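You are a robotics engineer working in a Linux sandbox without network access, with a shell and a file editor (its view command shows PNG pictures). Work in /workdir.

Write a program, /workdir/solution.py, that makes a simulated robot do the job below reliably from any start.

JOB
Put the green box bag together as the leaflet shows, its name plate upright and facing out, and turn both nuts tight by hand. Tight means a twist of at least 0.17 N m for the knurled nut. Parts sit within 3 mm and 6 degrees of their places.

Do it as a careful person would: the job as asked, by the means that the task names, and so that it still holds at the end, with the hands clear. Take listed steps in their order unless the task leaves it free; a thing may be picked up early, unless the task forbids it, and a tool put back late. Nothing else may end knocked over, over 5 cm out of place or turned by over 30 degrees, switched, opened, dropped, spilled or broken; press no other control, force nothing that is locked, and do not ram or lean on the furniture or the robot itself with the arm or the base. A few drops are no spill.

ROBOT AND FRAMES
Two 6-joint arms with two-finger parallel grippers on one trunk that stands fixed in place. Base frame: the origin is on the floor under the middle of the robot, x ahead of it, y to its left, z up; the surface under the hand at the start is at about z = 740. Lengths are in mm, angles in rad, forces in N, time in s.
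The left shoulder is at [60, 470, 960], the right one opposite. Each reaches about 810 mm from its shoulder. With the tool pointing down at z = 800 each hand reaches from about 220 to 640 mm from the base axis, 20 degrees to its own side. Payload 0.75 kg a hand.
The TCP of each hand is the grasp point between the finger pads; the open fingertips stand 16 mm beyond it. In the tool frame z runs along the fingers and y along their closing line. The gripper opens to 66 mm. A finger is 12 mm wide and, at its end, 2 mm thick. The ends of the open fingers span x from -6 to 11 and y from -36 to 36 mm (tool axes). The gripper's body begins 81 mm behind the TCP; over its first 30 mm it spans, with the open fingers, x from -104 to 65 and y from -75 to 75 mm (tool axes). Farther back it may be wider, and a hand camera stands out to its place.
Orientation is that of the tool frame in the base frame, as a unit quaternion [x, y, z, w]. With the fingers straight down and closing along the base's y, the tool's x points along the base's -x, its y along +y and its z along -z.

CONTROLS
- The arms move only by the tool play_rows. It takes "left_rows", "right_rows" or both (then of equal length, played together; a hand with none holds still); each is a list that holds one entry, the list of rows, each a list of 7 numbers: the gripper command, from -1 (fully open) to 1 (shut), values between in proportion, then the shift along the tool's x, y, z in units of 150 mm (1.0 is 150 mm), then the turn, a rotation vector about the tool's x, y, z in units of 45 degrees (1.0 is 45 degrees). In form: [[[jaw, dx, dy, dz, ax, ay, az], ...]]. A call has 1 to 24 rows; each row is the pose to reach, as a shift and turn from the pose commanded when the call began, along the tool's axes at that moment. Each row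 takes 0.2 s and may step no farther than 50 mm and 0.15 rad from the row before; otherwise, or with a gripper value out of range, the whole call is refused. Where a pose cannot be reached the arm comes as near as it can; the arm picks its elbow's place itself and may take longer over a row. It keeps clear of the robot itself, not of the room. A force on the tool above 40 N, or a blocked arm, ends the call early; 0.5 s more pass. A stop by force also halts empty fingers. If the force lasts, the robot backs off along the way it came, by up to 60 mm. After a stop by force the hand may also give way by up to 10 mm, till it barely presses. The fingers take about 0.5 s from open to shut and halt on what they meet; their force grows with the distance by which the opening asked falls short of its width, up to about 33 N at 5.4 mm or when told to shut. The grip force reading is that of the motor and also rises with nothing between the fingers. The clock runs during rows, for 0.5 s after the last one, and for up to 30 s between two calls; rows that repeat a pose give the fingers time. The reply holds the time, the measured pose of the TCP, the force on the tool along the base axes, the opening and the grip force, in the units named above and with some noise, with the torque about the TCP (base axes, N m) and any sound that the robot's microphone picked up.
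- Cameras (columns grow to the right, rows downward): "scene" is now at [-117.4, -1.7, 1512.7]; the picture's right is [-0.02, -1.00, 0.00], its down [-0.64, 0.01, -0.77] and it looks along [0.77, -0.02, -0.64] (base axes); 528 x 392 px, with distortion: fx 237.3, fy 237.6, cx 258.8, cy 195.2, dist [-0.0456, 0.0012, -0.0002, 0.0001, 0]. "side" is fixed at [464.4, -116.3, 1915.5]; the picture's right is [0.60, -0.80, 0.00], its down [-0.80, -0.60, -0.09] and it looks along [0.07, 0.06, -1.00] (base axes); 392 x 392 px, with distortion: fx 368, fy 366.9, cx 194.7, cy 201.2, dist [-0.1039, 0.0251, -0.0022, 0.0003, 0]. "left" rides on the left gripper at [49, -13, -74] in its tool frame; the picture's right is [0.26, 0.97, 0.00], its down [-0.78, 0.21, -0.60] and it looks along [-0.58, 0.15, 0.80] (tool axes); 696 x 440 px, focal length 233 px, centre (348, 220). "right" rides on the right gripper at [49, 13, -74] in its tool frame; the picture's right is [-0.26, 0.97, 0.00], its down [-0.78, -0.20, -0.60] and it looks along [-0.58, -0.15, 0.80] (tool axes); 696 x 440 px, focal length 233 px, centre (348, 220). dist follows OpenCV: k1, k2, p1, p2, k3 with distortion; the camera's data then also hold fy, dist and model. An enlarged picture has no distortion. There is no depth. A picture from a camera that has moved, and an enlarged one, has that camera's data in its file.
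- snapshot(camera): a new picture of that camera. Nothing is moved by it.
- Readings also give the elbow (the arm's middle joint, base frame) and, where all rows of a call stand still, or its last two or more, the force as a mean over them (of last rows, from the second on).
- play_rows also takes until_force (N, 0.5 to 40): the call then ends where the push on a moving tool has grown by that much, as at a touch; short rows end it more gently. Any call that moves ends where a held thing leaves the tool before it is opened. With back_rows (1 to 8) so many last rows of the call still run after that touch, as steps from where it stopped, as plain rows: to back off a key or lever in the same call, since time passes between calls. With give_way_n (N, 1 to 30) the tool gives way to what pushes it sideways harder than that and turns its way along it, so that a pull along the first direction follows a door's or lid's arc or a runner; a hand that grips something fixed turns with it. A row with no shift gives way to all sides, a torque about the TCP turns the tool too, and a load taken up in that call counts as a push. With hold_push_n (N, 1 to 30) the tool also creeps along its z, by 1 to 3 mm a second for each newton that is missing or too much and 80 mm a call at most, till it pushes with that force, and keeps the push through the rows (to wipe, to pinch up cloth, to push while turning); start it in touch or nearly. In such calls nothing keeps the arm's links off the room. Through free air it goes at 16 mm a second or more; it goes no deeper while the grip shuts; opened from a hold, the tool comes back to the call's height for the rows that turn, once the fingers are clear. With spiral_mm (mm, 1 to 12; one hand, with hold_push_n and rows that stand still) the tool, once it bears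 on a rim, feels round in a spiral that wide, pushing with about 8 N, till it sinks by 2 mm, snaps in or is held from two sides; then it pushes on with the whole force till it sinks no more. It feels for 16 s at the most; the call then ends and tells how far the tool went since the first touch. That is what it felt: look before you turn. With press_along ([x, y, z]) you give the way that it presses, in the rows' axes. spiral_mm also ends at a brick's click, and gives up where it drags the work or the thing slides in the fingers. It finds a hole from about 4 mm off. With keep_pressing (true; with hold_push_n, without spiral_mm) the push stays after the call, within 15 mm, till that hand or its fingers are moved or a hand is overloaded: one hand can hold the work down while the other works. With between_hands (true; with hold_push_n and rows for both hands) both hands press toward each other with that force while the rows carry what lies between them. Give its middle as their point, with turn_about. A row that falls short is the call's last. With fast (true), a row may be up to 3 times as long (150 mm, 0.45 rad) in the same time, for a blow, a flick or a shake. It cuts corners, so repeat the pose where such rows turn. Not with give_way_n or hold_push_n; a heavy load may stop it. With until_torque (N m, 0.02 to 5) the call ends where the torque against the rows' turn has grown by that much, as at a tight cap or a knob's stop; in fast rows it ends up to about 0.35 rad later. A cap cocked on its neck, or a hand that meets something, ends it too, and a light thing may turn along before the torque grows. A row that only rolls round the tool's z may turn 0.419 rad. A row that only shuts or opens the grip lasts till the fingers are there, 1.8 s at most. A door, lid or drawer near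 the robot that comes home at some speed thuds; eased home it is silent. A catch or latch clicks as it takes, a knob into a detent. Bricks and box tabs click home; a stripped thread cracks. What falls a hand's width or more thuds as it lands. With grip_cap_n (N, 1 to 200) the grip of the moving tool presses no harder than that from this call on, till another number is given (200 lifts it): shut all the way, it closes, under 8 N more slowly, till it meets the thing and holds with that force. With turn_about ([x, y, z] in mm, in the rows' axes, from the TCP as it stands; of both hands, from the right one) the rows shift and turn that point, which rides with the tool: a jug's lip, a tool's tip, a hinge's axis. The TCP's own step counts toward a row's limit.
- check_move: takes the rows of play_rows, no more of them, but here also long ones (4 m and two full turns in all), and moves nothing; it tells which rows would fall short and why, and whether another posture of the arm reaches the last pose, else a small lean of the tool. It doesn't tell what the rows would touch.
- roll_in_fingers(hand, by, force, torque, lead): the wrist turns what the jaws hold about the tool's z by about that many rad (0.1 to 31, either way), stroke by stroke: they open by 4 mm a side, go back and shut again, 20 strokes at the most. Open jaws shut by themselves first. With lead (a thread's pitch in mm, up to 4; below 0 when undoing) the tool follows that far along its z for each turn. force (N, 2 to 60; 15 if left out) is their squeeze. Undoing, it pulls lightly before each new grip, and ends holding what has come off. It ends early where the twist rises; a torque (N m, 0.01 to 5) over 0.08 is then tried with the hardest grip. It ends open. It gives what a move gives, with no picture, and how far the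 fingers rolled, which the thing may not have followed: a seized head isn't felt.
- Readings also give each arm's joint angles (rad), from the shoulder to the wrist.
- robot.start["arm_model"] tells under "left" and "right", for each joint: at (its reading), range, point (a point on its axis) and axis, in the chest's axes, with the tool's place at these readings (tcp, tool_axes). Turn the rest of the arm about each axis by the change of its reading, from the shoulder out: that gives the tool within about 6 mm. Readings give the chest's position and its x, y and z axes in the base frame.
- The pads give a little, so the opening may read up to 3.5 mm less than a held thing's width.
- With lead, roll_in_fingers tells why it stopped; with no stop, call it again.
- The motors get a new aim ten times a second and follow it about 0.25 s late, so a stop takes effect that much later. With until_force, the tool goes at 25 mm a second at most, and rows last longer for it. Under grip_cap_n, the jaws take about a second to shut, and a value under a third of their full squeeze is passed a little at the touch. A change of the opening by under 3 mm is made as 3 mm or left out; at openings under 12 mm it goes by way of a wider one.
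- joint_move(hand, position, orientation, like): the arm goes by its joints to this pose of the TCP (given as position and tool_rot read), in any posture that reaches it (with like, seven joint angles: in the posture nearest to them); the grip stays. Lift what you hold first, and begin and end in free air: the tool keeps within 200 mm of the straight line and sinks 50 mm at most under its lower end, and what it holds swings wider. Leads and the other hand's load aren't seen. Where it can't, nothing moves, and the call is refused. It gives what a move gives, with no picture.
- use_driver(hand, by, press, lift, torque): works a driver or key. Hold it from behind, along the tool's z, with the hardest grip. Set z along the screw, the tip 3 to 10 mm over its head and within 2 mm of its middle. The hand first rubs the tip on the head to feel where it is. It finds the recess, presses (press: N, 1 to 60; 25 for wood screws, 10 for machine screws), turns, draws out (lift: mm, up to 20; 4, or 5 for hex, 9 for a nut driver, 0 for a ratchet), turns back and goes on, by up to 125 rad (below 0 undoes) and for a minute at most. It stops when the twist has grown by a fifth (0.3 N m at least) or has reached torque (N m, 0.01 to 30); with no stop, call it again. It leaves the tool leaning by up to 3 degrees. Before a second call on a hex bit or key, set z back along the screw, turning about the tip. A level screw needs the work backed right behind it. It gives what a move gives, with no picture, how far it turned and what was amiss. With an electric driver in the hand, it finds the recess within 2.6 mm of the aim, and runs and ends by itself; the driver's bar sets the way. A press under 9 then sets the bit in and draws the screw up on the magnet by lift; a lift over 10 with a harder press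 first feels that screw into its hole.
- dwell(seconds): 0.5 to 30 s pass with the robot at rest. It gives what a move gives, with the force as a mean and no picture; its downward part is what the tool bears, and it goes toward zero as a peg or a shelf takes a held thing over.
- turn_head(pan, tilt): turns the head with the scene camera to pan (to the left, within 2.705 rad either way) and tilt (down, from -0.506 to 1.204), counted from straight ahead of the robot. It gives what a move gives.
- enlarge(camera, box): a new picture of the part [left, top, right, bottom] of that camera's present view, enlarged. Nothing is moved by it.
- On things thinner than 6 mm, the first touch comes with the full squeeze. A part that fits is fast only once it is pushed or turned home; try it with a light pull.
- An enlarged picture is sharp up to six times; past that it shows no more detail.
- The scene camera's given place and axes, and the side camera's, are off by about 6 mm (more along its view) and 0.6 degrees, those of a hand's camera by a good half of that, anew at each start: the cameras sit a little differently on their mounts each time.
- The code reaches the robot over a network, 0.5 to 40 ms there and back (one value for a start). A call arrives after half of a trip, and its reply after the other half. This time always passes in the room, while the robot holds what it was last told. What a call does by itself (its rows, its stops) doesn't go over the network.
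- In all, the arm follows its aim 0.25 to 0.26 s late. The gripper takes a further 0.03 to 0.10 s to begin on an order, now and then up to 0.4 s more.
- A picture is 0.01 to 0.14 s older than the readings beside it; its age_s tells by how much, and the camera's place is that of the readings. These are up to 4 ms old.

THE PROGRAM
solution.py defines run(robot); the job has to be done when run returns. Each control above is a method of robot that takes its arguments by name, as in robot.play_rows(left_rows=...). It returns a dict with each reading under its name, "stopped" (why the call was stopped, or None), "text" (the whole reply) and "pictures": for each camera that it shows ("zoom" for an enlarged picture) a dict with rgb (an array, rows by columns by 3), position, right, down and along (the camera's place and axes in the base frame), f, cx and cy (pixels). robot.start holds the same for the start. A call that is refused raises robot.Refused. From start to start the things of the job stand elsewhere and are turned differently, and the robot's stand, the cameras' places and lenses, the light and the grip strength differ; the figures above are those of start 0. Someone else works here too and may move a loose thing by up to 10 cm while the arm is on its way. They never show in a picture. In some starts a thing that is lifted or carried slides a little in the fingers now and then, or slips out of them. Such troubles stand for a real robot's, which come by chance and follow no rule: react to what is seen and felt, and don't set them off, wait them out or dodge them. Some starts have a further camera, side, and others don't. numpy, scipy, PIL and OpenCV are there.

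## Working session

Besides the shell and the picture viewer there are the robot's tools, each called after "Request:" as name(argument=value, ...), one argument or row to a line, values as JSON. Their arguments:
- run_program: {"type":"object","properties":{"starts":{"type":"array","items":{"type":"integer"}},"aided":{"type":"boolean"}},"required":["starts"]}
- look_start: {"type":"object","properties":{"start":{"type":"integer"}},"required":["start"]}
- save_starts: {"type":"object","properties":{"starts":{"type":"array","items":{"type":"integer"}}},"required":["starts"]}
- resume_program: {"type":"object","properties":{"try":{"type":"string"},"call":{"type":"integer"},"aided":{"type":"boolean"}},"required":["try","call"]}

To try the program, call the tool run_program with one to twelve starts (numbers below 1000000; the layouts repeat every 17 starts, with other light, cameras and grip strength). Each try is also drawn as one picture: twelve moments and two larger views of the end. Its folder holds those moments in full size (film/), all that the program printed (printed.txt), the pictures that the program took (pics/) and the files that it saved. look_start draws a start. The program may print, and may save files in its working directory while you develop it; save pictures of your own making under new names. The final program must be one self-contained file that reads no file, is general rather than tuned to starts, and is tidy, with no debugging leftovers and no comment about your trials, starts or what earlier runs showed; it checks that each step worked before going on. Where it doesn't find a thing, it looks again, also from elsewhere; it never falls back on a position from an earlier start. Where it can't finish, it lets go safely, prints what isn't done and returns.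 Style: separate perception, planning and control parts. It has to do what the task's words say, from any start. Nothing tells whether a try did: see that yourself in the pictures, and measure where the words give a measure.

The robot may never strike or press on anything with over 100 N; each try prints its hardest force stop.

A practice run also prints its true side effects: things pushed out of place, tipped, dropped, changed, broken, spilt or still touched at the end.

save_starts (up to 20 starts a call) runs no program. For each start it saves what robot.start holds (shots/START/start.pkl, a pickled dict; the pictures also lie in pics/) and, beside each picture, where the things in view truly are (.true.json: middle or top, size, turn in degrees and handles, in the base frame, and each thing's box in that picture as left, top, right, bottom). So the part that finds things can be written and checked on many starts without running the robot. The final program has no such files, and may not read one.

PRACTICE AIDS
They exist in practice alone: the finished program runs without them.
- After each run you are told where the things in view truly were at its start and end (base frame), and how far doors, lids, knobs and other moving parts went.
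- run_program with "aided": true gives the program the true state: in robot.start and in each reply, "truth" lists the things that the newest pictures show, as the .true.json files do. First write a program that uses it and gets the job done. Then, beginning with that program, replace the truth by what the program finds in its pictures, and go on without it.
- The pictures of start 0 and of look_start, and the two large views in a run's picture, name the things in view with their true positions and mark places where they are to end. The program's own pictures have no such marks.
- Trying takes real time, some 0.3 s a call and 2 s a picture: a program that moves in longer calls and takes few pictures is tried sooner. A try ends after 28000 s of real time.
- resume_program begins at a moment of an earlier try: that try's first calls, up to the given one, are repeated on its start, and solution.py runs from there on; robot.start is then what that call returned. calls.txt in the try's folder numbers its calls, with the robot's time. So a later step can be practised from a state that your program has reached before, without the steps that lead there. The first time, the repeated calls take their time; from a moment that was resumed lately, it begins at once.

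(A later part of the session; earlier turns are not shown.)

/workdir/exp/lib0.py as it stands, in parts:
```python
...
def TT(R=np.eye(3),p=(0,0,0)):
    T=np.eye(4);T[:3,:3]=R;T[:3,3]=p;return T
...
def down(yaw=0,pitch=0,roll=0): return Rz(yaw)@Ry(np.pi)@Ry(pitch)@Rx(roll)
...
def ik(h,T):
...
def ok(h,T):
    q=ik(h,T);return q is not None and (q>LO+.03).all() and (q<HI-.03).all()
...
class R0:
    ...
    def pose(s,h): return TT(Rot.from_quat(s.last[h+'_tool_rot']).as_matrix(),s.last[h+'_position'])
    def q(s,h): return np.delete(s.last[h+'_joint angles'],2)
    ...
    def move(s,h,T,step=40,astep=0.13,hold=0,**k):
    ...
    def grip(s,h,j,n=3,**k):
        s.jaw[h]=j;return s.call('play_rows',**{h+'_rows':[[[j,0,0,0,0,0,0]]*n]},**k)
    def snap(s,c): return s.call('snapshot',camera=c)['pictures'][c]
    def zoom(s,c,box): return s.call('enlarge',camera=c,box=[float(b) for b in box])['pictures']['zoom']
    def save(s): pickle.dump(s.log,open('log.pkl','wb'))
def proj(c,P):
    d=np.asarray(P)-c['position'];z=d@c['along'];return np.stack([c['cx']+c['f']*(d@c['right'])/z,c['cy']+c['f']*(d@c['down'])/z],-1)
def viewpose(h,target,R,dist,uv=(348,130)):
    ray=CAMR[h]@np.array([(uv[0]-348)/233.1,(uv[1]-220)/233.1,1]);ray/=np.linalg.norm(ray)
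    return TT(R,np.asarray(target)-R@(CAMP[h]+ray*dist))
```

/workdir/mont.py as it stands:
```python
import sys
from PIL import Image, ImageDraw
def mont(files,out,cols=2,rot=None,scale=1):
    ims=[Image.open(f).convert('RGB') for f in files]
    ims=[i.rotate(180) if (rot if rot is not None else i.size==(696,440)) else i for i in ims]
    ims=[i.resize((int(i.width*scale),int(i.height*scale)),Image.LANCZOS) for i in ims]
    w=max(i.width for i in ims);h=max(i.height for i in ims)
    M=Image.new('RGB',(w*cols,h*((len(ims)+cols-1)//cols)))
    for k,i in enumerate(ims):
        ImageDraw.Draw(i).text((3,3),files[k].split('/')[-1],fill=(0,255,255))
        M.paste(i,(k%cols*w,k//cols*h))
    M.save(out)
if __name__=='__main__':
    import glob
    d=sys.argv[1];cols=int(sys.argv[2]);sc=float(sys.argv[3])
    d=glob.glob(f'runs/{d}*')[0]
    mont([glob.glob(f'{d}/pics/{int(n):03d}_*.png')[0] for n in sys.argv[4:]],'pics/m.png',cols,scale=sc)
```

View /workdir/pics/a.png

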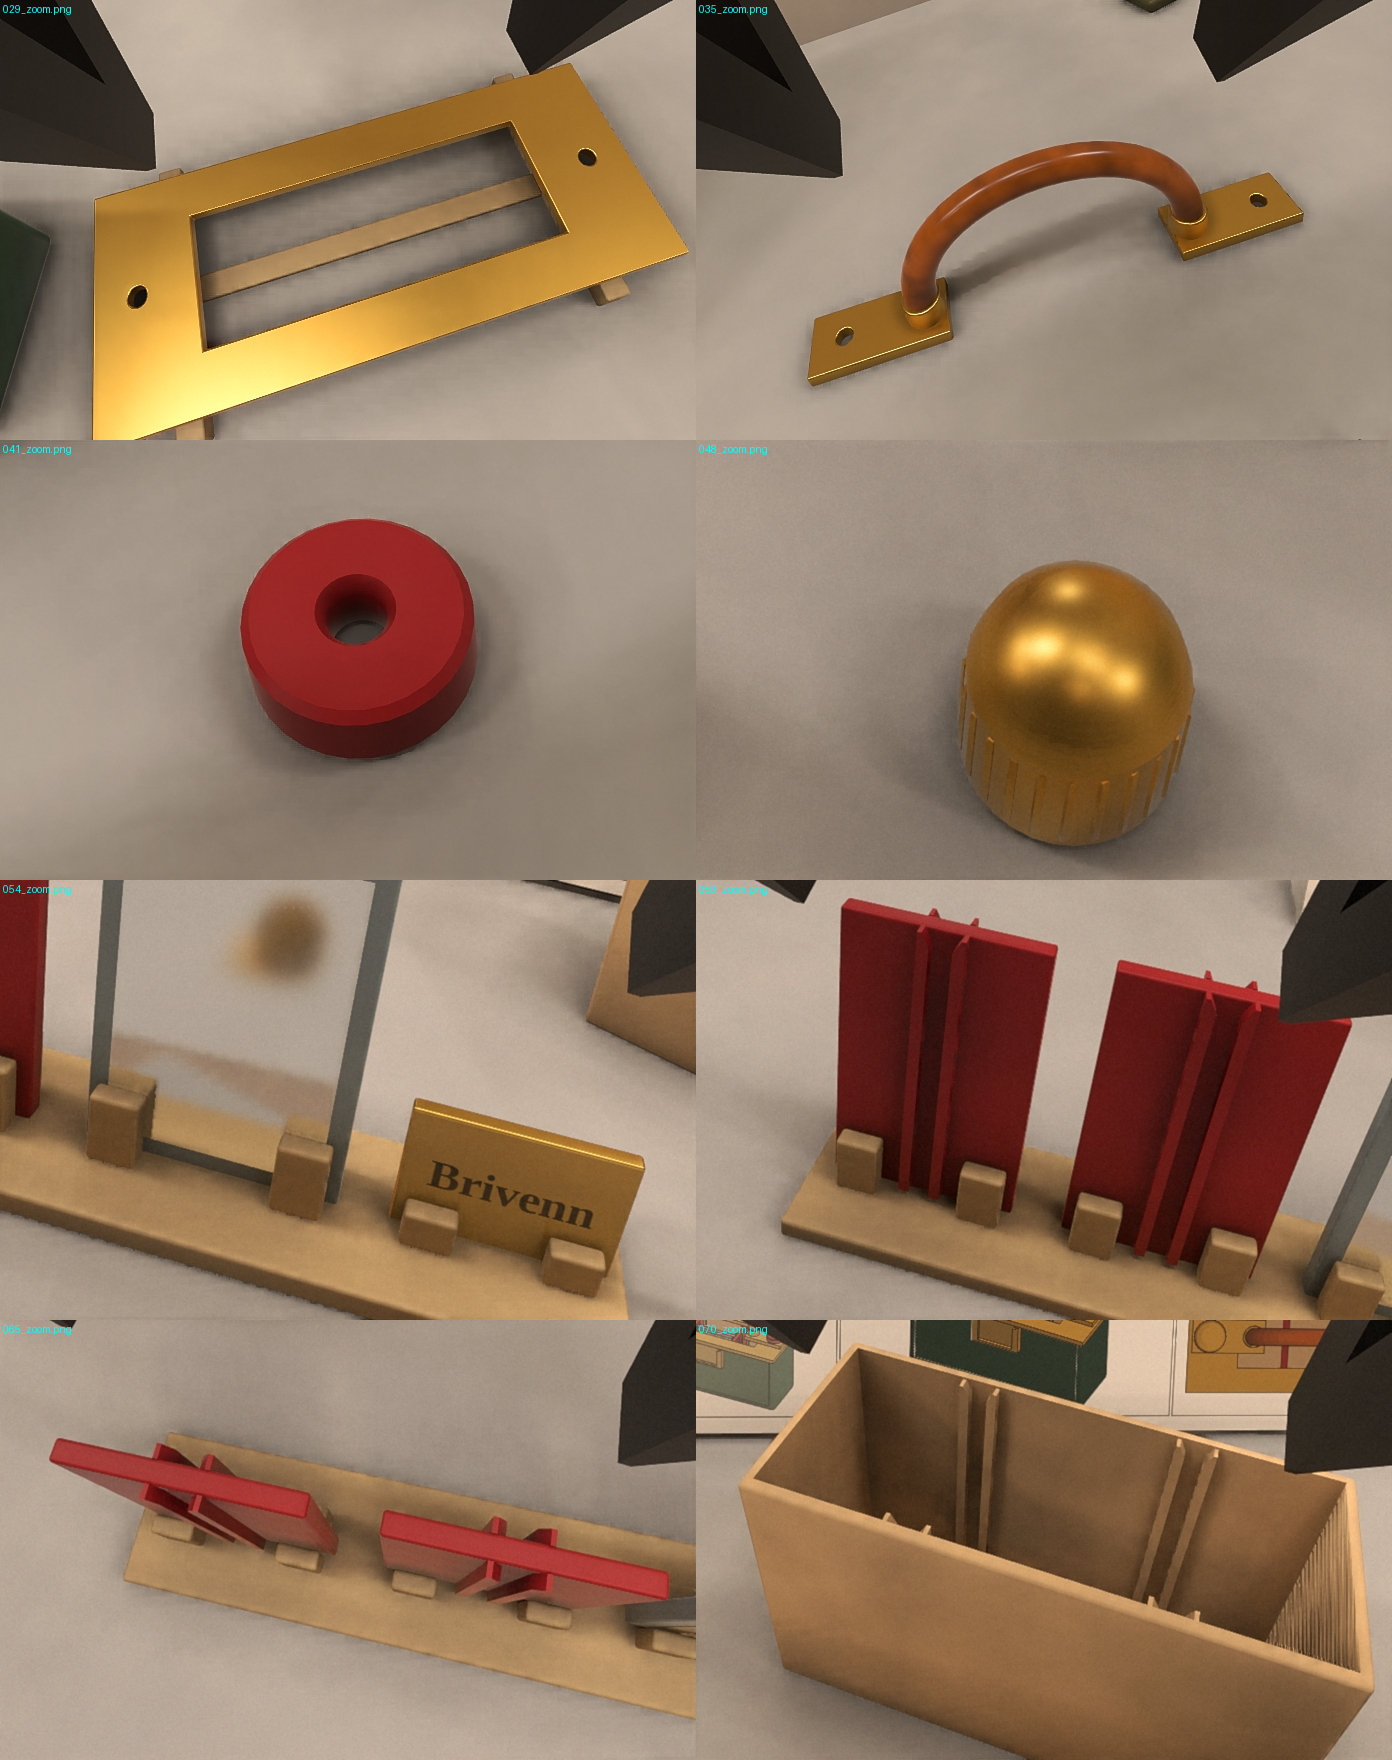

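View /workdir/pics/m.png

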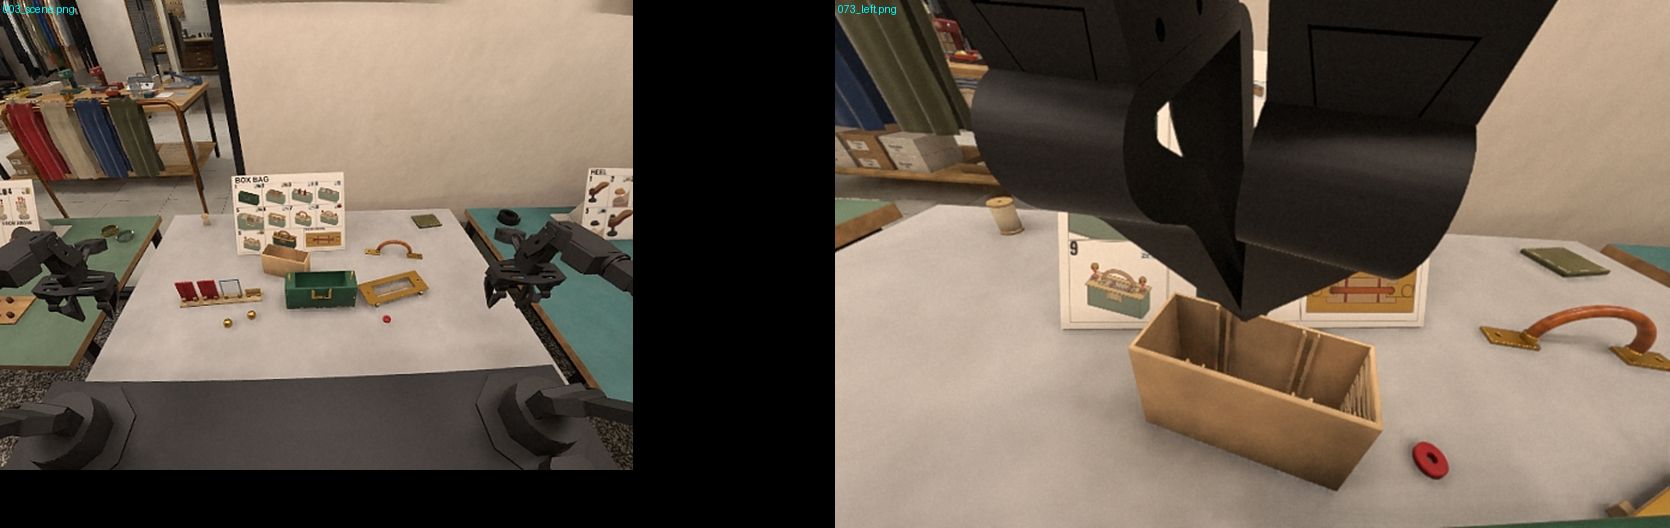

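```bash
cd /workdir; cat > exp/e2.py <<'E'
def run(robot):
    b=R0(robot)
    b.move('left',TT(down(),[250,450,1000]))
    # finger pictures against plain table
    for h,y in(('right',-300),('left',300)):
        b.move(h,TT(down(),[230,y,900]))
        for j in(-1,-0.5,0,0.5,1):
            r=b.grip(h,j,4);print(h,j,r[h+'_finger_gap'],r[h+'_grip_force'],len(b.log));b.snap(h)
    b.grip('left',-1);b.grip('right',-1)
    # look at right gripper with left camera
    b.move('right',TT(down(),[300,-100,900]))
    for yaw in(-90,-50):
        T=viewpose('left',[300,-100,940],down(yaw*D,-65*D),260);print(ok('left',T),T[:3,3]);b.move('left',T);c=b.snap('left');u=proj(c,[300,-100,940]);b.zoom('left',[u[0]-170,u[1]-100,u[0]+170,u[1]+115])
    b.move('left',TT(down(),[250,450,1000]))
    c=b.snap('scene');u=proj(c,[300,-100,960]);b.zoom('scene',[u[0]-70,u[1]-52,u[0]+70,u[1]+52])
    # small steps
    h='right'
    b.move(h,TT(down(0,-10*D),[440,-120,960]),hold=2)
    b.snap(h)
    for ax in range(3):
        for s in [1]*10+[-1]*14:
            T=b.cmd[h].copy();T[ax,3]+=s;r=b.move(h,T)
            print(ax,T[:3,3],b.pose(h)[:3,3],(b.q(h)-ik(h,T))*1000,r[h+'_ft_force'])
    b.grip(h,1)
    b.move(h,TT(down(0,-30*D),[380,-120,900]));b.move(h,TT(down(0,-30*D),[380,-120,790]))
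    for i in range(3):
        T=b.cmd[h].copy();T[0,3]+=25;r=b.move(h,T,until_force=15)
        print(r['text'][:60],b.pose(h)[:3,3],r[h+'_ft_force'],[t['centre'] for t in r['truth'] if t['name']=='box bag'] if isinstance(r['truth'],list) else str(r['truth'])[:200])
        if r['stopped']:break
    T=b.cmd[h].copy();T[0,3]-=60;r=b.move(h,T);b.snap('scene')
    b.save()
E
cat exp/lib0.py exp/e2.py > solution.py
```

```text
(no output)
```

Request:
run_program(
  starts=[0],
  aided=true,
)

```text
start 0: the program ran to its end; ended at 96 s after 117 calls; force stops 0; side effects: none; picture: runs/004_start0/film.png
truly, at the start (base frame, mm): bag lining middle [601.0, 64.0, 788.0], turned 71.0 degrees; divider middle [478.0, 378.0, 791.0], turned -86.0 degrees; divider middle [483.0, 311.0, 791.0], turned -86.0 degrees; mirror panel middle [489.0, 239.0, 790.0], turned -86.0 degrees; name plate middle [494.0, 171.0, 762.0], turned -86.0 degrees; bag rim middle [503.0, -300.0, 757.0], turned -75.0 degrees; bag handle middle [678.0, -349.0, 776.0], turned 79.0 degrees; leather washer middle [564.0, -83.0, 744.0], turned -166.0 degrees; leather washer middle [387.0, -253.0, 744.0], turned 99.0 degrees; knurled nut middle [414.0, 168.0, 751.0], turned 87.0 degrees; knurled nut middle [387.0, 238.0, 751.0], turned 168.0 degrees; box bag middle [466.0, -50.0, 807.0], turned -90.0 degrees; panel holder middle [486.0, 277.0, 752.0], turned -86.0 degrees; rim rest middle [503.0, -300.0, 747.0], turned -75.0 degrees
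truly, at the end (base frame, mm): bag lining middle [601.0, 64.0, 788.0], turned 71.0 degrees; divider middle [478.0, 378.0, 791.0], turned -86.0 degrees; divider middle [483.0, 311.0, 791.0], turned -86.0 degrees; mirror panel middle [489.0, 239.0, 790.0], turned -86.0 degrees; name plate middle [494.0, 171.0, 762.0], turned -86.0 degrees; bag rim middle [503.0, -300.0, 757.0], turned -75.0 degrees; bag handle middle [678.0, -349.0, 776.0], turned 79.0 degrees; leather washer middle [564.0, -83.0, 744.0], turned -166.0 degrees; leather washer middle [387.0, -253.0, 744.0], turned 99.0 degrees; knurled nut middle [414.0, 168.0, 751.0], turned 87.0 degrees; knurled nut middle [387.0, 238.0, 751.0], turned 168.0 degrees; box bag middle [481.0, -53.0, 807.0], turned -82.0 degrees; rim rest middle [503.0, -300.0, 747.0], turned -75.0 degrees; panel holder middle [486.0, 277.0, 752.0], turned -86.0 degrees; leaflet middle [796.0, 51.0, 873.0], turned -88.0 degrees
 -123.1  951.6] [ 1.77 25.15 -1.52  8.1   4.97 -0.02] [-0.2, -0.5, -1.8]
2 [ 436. -124.  965.] [ 434.3 -123.3  952.4] [ 1.77 25.65 -0.98  8.    5.95  0.38] [-0.6, 0.8, -1.8]
2 [ 436. -124.  966.] [ 434.1 -123.1  953. ] [ 1.77 26.14 -0.42  7.9   3.92  0.78] [0.8, -0.3, -1.4]
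2 [ 436. -124.  967.] [ 434.2 -123.2  953.7] [ 1.77 24.62  1.16  7.8   2.89  1.18] [-0.6, 0.5, -2.0]
2 [ 436. -124.  968.] [ 434.1 -123.5  954.5] [ 1.77 25.09 -0.24  7.7   4.85  1.58] [-0.5, 0.6, -2.0]
2 [ 436. -124.  969.] [ 434.4 -122.9  956.4] [ 1.77 25.54 -2.63  7.61  5.8  -0.01] [1.5, 1.2, -0.6]
2 [ 436. -124.  970.] [ 434.  -123.4  956.6] [ 1.77 25.99  0.    7.51  5.75 -1.61] [0.4, 1.6, -1.2]
2 [ 436. -124.  969.] [ 434.2 -123.3  957.3] [-0.23 25.54 -4.63  7.61  8.8  -2.01] [0.2, 0.9, -1.9]
2 [ 436. -124.  968.] [ 434.2 -123.2  957.6] [-0.23 23.09 -7.24  7.7  11.85 -2.42] [0.3, 1.1, -1.8]
2 [ 436. -124.  967.] [ 434.9 -122.8  957.7] [-0.23 22.62 -9.84  7.8  11.89 -2.82] [2.6, 2.8, -0.2]
2 [ 436. -124.  966.] [ 435.1 -122.6  957.9] [ -0.23  22.14 -12.42   7.9   12.92  -3.22] [2.5, 2.5, 0.0]
2 [ 436. -124.  965.] [ 435.2 -122.5  956.9] [-0.23 21.65 -9.98  8.   10.95 -3.62] [3.9, 2.9, 0.1]
2 [ 436. -124.  964.] [ 435.4 -122.3  957. ] [ -0.23  21.15 -12.52   8.1   11.97  -4.02] [2.7, 2.9, -0.3]
2 [ 436. -124.  963.] [ 435.6 -122.1  957.1] [ -0.23  19.64 -15.05   8.2   11.98  -4.43] [3.2, 2.1, 1.0]
2 [ 436. -124.  962.] [ 435.6 -121.7  957. ] [ -0.23  19.12 -17.57   8.3   12.99  -4.83] [2.4, 2.5, 0.2]
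2 [ 436. -124.  961.] [ 435.8 -121.4  957. ] [ -0.23  18.59 -20.06   8.41  13.99  -5.23] [3.0, 1.9, 0.9]
2 [ 436. -124.  960.] [ 435.5 -122.1  955.3] [ -0.23  18.05 -15.54   8.51  11.99  -5.63] [3.3, 3.0, 0.6]
2 [ 436. -124.  959.] [ 435.1 -122.4  953.9] [ -0.23  17.49 -12.01   8.62  10.99  -4.03] [3.0, 2.3, 1.1]
2 [ 436. -124.  958.] [ 435.4 -122.   954. ] [ -0.23  16.93 -14.46   8.72  10.97  -4.43] [1.2, 2.3, 0.7]
2 [ 436. -124.  957.] [ 435.4 -122.1  953.1] [ -0.23  16.36 -13.89   8.83  11.95  -4.83] [1.9, 1.6, 0.9]
2 [ 436. -124.  956.] [ 434.8 -122.7  951.3] [-0.23 13.77 -9.31  8.94  9.93 -5.23] [2.5, 1.8, -0.1]
clock: 92.2
left_position: [257.0, 84.2, 997.4]
left_tool_ro [ 402.9 -120.5  792.8] [-0.3, -2.2, 1.1] [[466.0, -50.0, 807.0]]
clock: 93.7
left_position: [257.0, 84.2, 997.4]
left_tool_ro [ 427.4 -120.9  792.7] [-1.6, -2.4, 1.3] [[466.0, -50.0, 807.0]]
clock: 95.2
left_position: [257.0, 84.2, 997.4]
left_tool_ro [ 451.3 -119.3  791.9] [-3.1, -2.4, 0.5] [[481.0, -53.0, 807.0]]
```

```bash
cd /workdir; head -c 6500 runs/004_start0/printed.txt | cut -c1-110; python3 -c "
import pickle
L=pickle.load(open('runs/004_start0/log.pkl','rb'))
for i in range(27,39):
    n,k,r,c=L[i]
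    if n=='play_rows': print(i,c['left'][:3,3],r['left_position'],r['left_joint angles'],[l for l in r['text'].split('\n') if l.split(':')[0] not in r])
"; ls runs/004_start0/pics/*.png | xargs -n1 basename | tr '\n' ' '
```

```text
right -1 66.0 0.0 3
right -0.5 49.9 0.0 5
right 0 33.0 0.0 7
right 0.5 16.9 0.1 9
right 1 0.0 25.9 11
left -1 66.0 0.0 14
left -0.5 49.9 0.0 16
left 0 33.0 0.1 18
left 0.5 16.1 0.1 20
left 1 0.0 26.1 22
True [294.79  68.13 997.73]
True [187.94  25.44 997.73]
0 [ 441. -120.  960.] [ 437.6 -117.6  961.2] [ 5.3  -0.98 -2.99  8.8   6.78  1.97] [-1.8, -2.1, -1.1]
0 [ 442. -120.  960.] [ 438.9 -118.7  961.4] [ 2.74 -3.68 -0.52  8.56  5.21  1.67] [-3.4, -2.4, -1.6]
0 [ 443. -120.  960.] [ 439.4 -118.5  961.6] [ 4.17 -4.39 -0.02  8.33  5.62  1.36] [-2.1, -3.0, -1.7]
0 [ 444. -120.  960.] [ 440.9 -118.6  960.8] [ 2.61 -4.11  1.5   8.09  4.02  2.05] [-3.2, -3.1, -1.9]
0 [ 445. -120.  960.] [ 443.5 -118.9  960.9] [ 0.04  0.15 -2.96  7.86  6.4  -0.26] [-3.3, -3.2, -0.8]
0 [ 446. -120.  960.] [ 443.6 -118.9  961. ] [ 1.46 -2.6  -0.38  7.62  4.77  1.42] [-3.1, -3.0, 0.4]
0 [ 447. -120.  960.] [ 445.2 -118.4  961. ] [ 1.88 -0.36 -5.78  7.39  8.12  0.11] [-3.2, -3.0, -1.2]
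0 [ 448. -120.  960.] [ 445.9 -118.8  961.5] [ 1.3  -1.13 -5.15  7.16  8.46 -0.22] [-3.3, -3.6, -1.0]
0 [ 449. -120.  960.] [ 446.9 -119.2  961.8] [ 0.71 -1.92 -1.5   6.92  6.78 -0.54] [-2.4, -3.0, -0.9]
0 [ 450. -120.  960.] [ 447.6 -118.4  960.8] [ 2.12  0.28 -2.81  6.69  8.09  1.13] [-2.3, -3.0, -0.9]
0 [ 449. -120.  960.] [ 447.7 -118.4  960.8] [ 0.71  3.08 -7.5   6.92  9.78 -0.54] [-2.5, -1.5, -1.2]
0 [ 448. -120.  960.] [ 447.7 -118.4  960.7] [ -0.7    5.87 -12.15   7.16  11.46  -2.22] [-0.8, -0.9, 0.0]
0 [ 447. -120.  960.] [ 447.7 -118.4  960.6] [ -2.12   8.64 -16.78   7.39  11.12  -3.89] [0.3, 1.0, 1.5]
0 [ 446. -120.  960.] [ 447.1 -119.   959.8] [ -3.54  11.4  -17.38   7.62  12.77  -5.58] [2.0, 1.3, 0.9]
0 [ 445. -120.  960.] [ 446.4 -119.3  958.5] [ -4.96  14.15 -18.96   7.86  13.4   -7.26] [1.2, 0.0, 1.0]
0 [ 444. -120.  960.] [ 446.  -119.4  957. ] [ -4.39  16.89 -19.5    8.09  13.02  -4.95] [3.3, 1.9, 1.5]
0 [ 443. -120.  960.] [ 445.1 -119.6  956.1] [ -3.83  17.61 -21.02   8.33  14.62  -5.64] [1.9, 2.8, 0.3]
0 [ 442. -120.  960.] [ 443.8 -119.7  954.4] [ -5.26  20.32 -18.52   8.56  14.21  -5.33] [3.3, 3.1, -0.1]
0 [ 441. -120.  960.] [ 443.3 -120.1  953.6] [ -5.7   23.02 -18.99   8.8   13.78  -7.03] [3.6, 3.2, 0.8]
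0 [ 440. -120.  960.] [ 441.9 -119.   952.6] [ -5.15  25.71 -20.43   9.03  14.34  -4.73] [3.7, 2.4, 1.2]
0 [ 439. -120.  960.] [ 440.4 -119.2  950.6] [ -4.6   28.38 -17.85   9.27  11.89  -5.43] [3.8, 3.5, 1.0]
0 [ 438. -120.  960.] [ 440.2 -119.2  950.5] [ -6.05  30.04 -20.25   9.5   13.42  -7.14] [3.5, 3.7, -0.2]
0 [ 437. -120.  960.] [ 437.5 -119.   949.5] [ -2.51  28.69 -15.62   9.74  11.94  -4.85] [3.3, 3.3, -0.4]
0 [ 436. -120.  960.] [ 437.  -118.9  949.7] [ -3.98  29.33 -17.96   9.98  13.45  -4.56] [4.4, 3.7, 0.6]
1 [ 436. -119.  960.] [ 436.2 -117.9  949.9] [ -1.4   26.63 -13.5   10.09  11.53  -4.77] [3.5, 2.9, -1.1]
1 [ 436. -118.  960.] [ 436.1 -117.9  950.1] [-2.82 23.91 -9.02 10.21  9.6  -5.98] [3.0, 3.5, -0.4]
1 [ 436. -117.  960.] [ 435.8 -117.5  950.3] [-4.24 21.18 -4.52 10.32  7.66 -5.19] [1.2, 0.9, -0.7]
1 [ 436. -116.  960.] [ 435.1 -116.2  950.8] [-2.65 17.44  0.01 10.43  5.71 -4.38] [0.5, 1.1, -0.8]
1 [ 436. -115.  960.] [ 435.1 -115.8  951.5] [-4.06 14.68  2.57 10.54  3.74 -3.57] [-1.3, -0.2, -1.4]
1 [ 436. -114.  960.] [ 435.3 -115.   953.4] [-3.47 11.91  0.15 10.65  4.76 -4.76] [-1.2, -1.1, -0.9]
1 [ 436. -113.  960.] [ 435.2 -114.4  954.4] [-4.87  9.13  0.76  9.76  4.76 -5.93] [-2.1, -0.8, -1.4]
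1 [ 436. -112.  960.] [ 435.6 -113.6  955.4] [-4.27  6.34  4.4   9.87  4.75 -6.1 ] [-2.2, -1.3, -1.2]
1 [ 436. -111.  960.] [ 435.6 -111.8  957.7] [-4.66  3.54  0.06  9.98  3.73 -5.27] [-2.3, -2.5, -0.8]
1 [ 436. -110.  960.] [ 434.7 -111.1  957.9] [-4.05  0.72  4.75 10.09  3.69 -4.43] [-2.2, -3.3, -0.7]
1 [ 436. -111.  960.] [ 434.7 -111.   958. ] [-0.66  3.54 -1.94  9.98  5.73 -3.27] [-2.3, -2.8, -1.0]
1 [ 436. -112.  960.] [ 434.7 -111.   958.1] [-1.27  6.34 -6.6   9.87  7.75 -2.1 ] [-1.3, -1.1, -0.3]
1 [ 436. -113.  960.] [ 434.7 -111.1  958. ] [  0.13   9.13 -11.24   9.76   9.76  -0.93] [1.9, 1.3, 0.6]
1 [ 436. -114.  960.] [ 434.1 -111.5  957. ] [  1.53  11.91 -11.85   9.65  11.76   0.24] [2.2, 2.4, 1.1]
1 [ 436. -115.  960.] [ 434.6 -113.2  955.4] [ 0.94 14.68 -9.43  9.54 10.74 -2.57] [3.2, 2.7, 0.7]
1 [ 436. -116.  960.] [ 434.6 -113.3  955.3] [  2.35  17.44 -13.99   9.43  12.71  -1.38] [1.5, 3.0, 0.8]
1 [ 436. -117.  960.] [ 434.3 -115.   953.1] [  2.76  20.18 -10.52   9.32  10.66  -0.19] [2.7, 3.9, 0.4]
1 [ 436. -118.  960.] [ 435.  -115.7  952.7] [  2.18  22.91 -13.02   9.21  10.6    0.02] [2.9, 3.8, 0.3]
1 [ 436. -119.  960.] [ 434.4 -116.3  951.2] [  3.6   23.63 -12.5    9.09  11.53   1.23] [3.9, 3.3, 0.7]
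1 [ 436. -120.  960.] [ 434.7 -117.2  950.3] [  3.02  26.33 -12.96   8.98   9.45   0.44] [3.3, 3.7, 0.6]
1 [ 436. -121.  960.] [ 434.9 -118.6  950.1] [  2.46  27.03 -12.39   8.86   9.35  -0.34] [3.6, 4.1, -0.3]
1 [ 436. -122.  960.] [ 434.4 -119.2  950.7] [  2.89  24.71 -11.8    8.75  10.24   0.89] [4.2, 4.1, 0.3]
1 [ 436. -123.  960.] [ 433.9 -120.8  950.2] [ 2.33 22.38 -7.18  8.63  8.12  0.13] [3.5, 2.8, -0.2]
1 [ 436. -124.  960.] [ 434.5 -121.5  950.3] [ 3.77 25.05 -9.54  8.51  9.99  0.37] [4.1, 2.8, -0.3]
2 [ 436. -124.  961.] [ 434.7 -121.8  950.4] [ 1.77 25.59 -7.06  8.41  4.99  0.77] [2.8, 3.0, -0.7]
2 [ 436. -124.  962.] [ 434.9 -122.   950.6] [ 1.77 26.12 -4.57  8.3   3.99 -0.83] [1.9, 2.3, -0.5]
2 [ 436. -124.  963.] [ 434.7 -122.3  951.1] [ 1.77 24.64 -2.05  8.2   2.98 -0.43] [2.1, 2.4, -0.5]
2 [ 436. -124.  964.] [ 434.4 -123.1  951.6] [ 1.77 25.15 -1.52  8.1   4.97 -0.02] [-0.2, -0.5, -1.8]
2 [ 436. -124.  965.] [ 434.3 -123.3  952.4] [ 1.77 25.65 -0.98  8.    5.95  0.38] [-0.6, 0.8, -1.8]
2 [ 436. -124.  966.] [ 434.1 -123.1  953. ] [ 1.77 26.14 -0.42  7.9   3.92  0.78] [0.8, -0.3, -1.4]
2 [ 436. -124.  967.] [ 434.2 -123.2  953.7] [ 1.77 24.62  1.16  7.8   2.89  1.18] [-0.6, 0.5, -2.0]
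2 [ 436. -124.  968.] [ 434.1 -123.5  954.5] [ 1.77 25.09 -0.24  7.7   4.85  1.58] [-0.5, 0.6, -2.0]
2 [ 436. -124.  969.] [ 434.4 -122.9  956.4] [ 1.77 25.54 -2.63  7.61  5.8  -0.01] [1.5, 1.2, -0.6]
2 [ 436. -124.  970.] [ 434.  -123.4  956.6] [ 1.77 25.99  0.    7.51  5.75 -1.61] [0.4, 1.6, -1.2]
2 [ 436. -124.  969.] [ 434.2 -123.3  957.3] [-0.23 25.54 -4.63  7.61  8.8  -2.01] [0.2, 0.9, -1.9]
2 [ 436. -124.  968.] [ 434.2 -123.2  957.6] [-0.23 23.09 -7.24  7.7  11.85 -2.42] [0.3, 1.1, -1.8]
2 [ 436. -124.  967.] [ 434.9 -122.8  957.7] [-0.23 22.62 -9.84  7.8  11.89 -
29 [187.93859878  25.44217347 997.72739685] [238.7, 43.9, 994.4] [1.164, -0.052, 0.0, 2.278, 3.04, 0.211, -3.063] []
32 [ 250.  450. 1000.] [256.9, 82.5, 995.7] [1.079, -0.148, 0.0, 2.306, 2.211, 0.061, -2.196] []
35 [ 250.  450. 1000.] [257.7, 83.3, 995.5] [1.075, -0.15, 0.0, 2.306, 2.204, 0.063, -2.189] []
37 [ 250.  450. 1000.] [257.9, 83.3, 995.7] [1.075, -0.15, 0.0, 2.307, 2.229, 0.063, -2.215] []
38 [ 250.  450. 1000.] [257.9, 83.4, 995.7] [1.075, -0.15, 0.0, 2.307, 2.236, 0.063, -2.22] []
000_left.png 000_right.png 000_scene.png 000_side.png 005_right.png 007_right.png 009_right.png 011_right.png 014_right.png 017_left.png 019_left.png 022_left.png 024_left.png 026_left.png 033_left.png 034_zoom.png 036_left.png 037_zoom.png 039_scene.png 040_zoom.png 042_right.png 134_scene.png 
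```

```bash
cd /workdir; python3 mont.py 004 2 1 34 37 40 39 5 9 11 14
```

```text
(no output)
```

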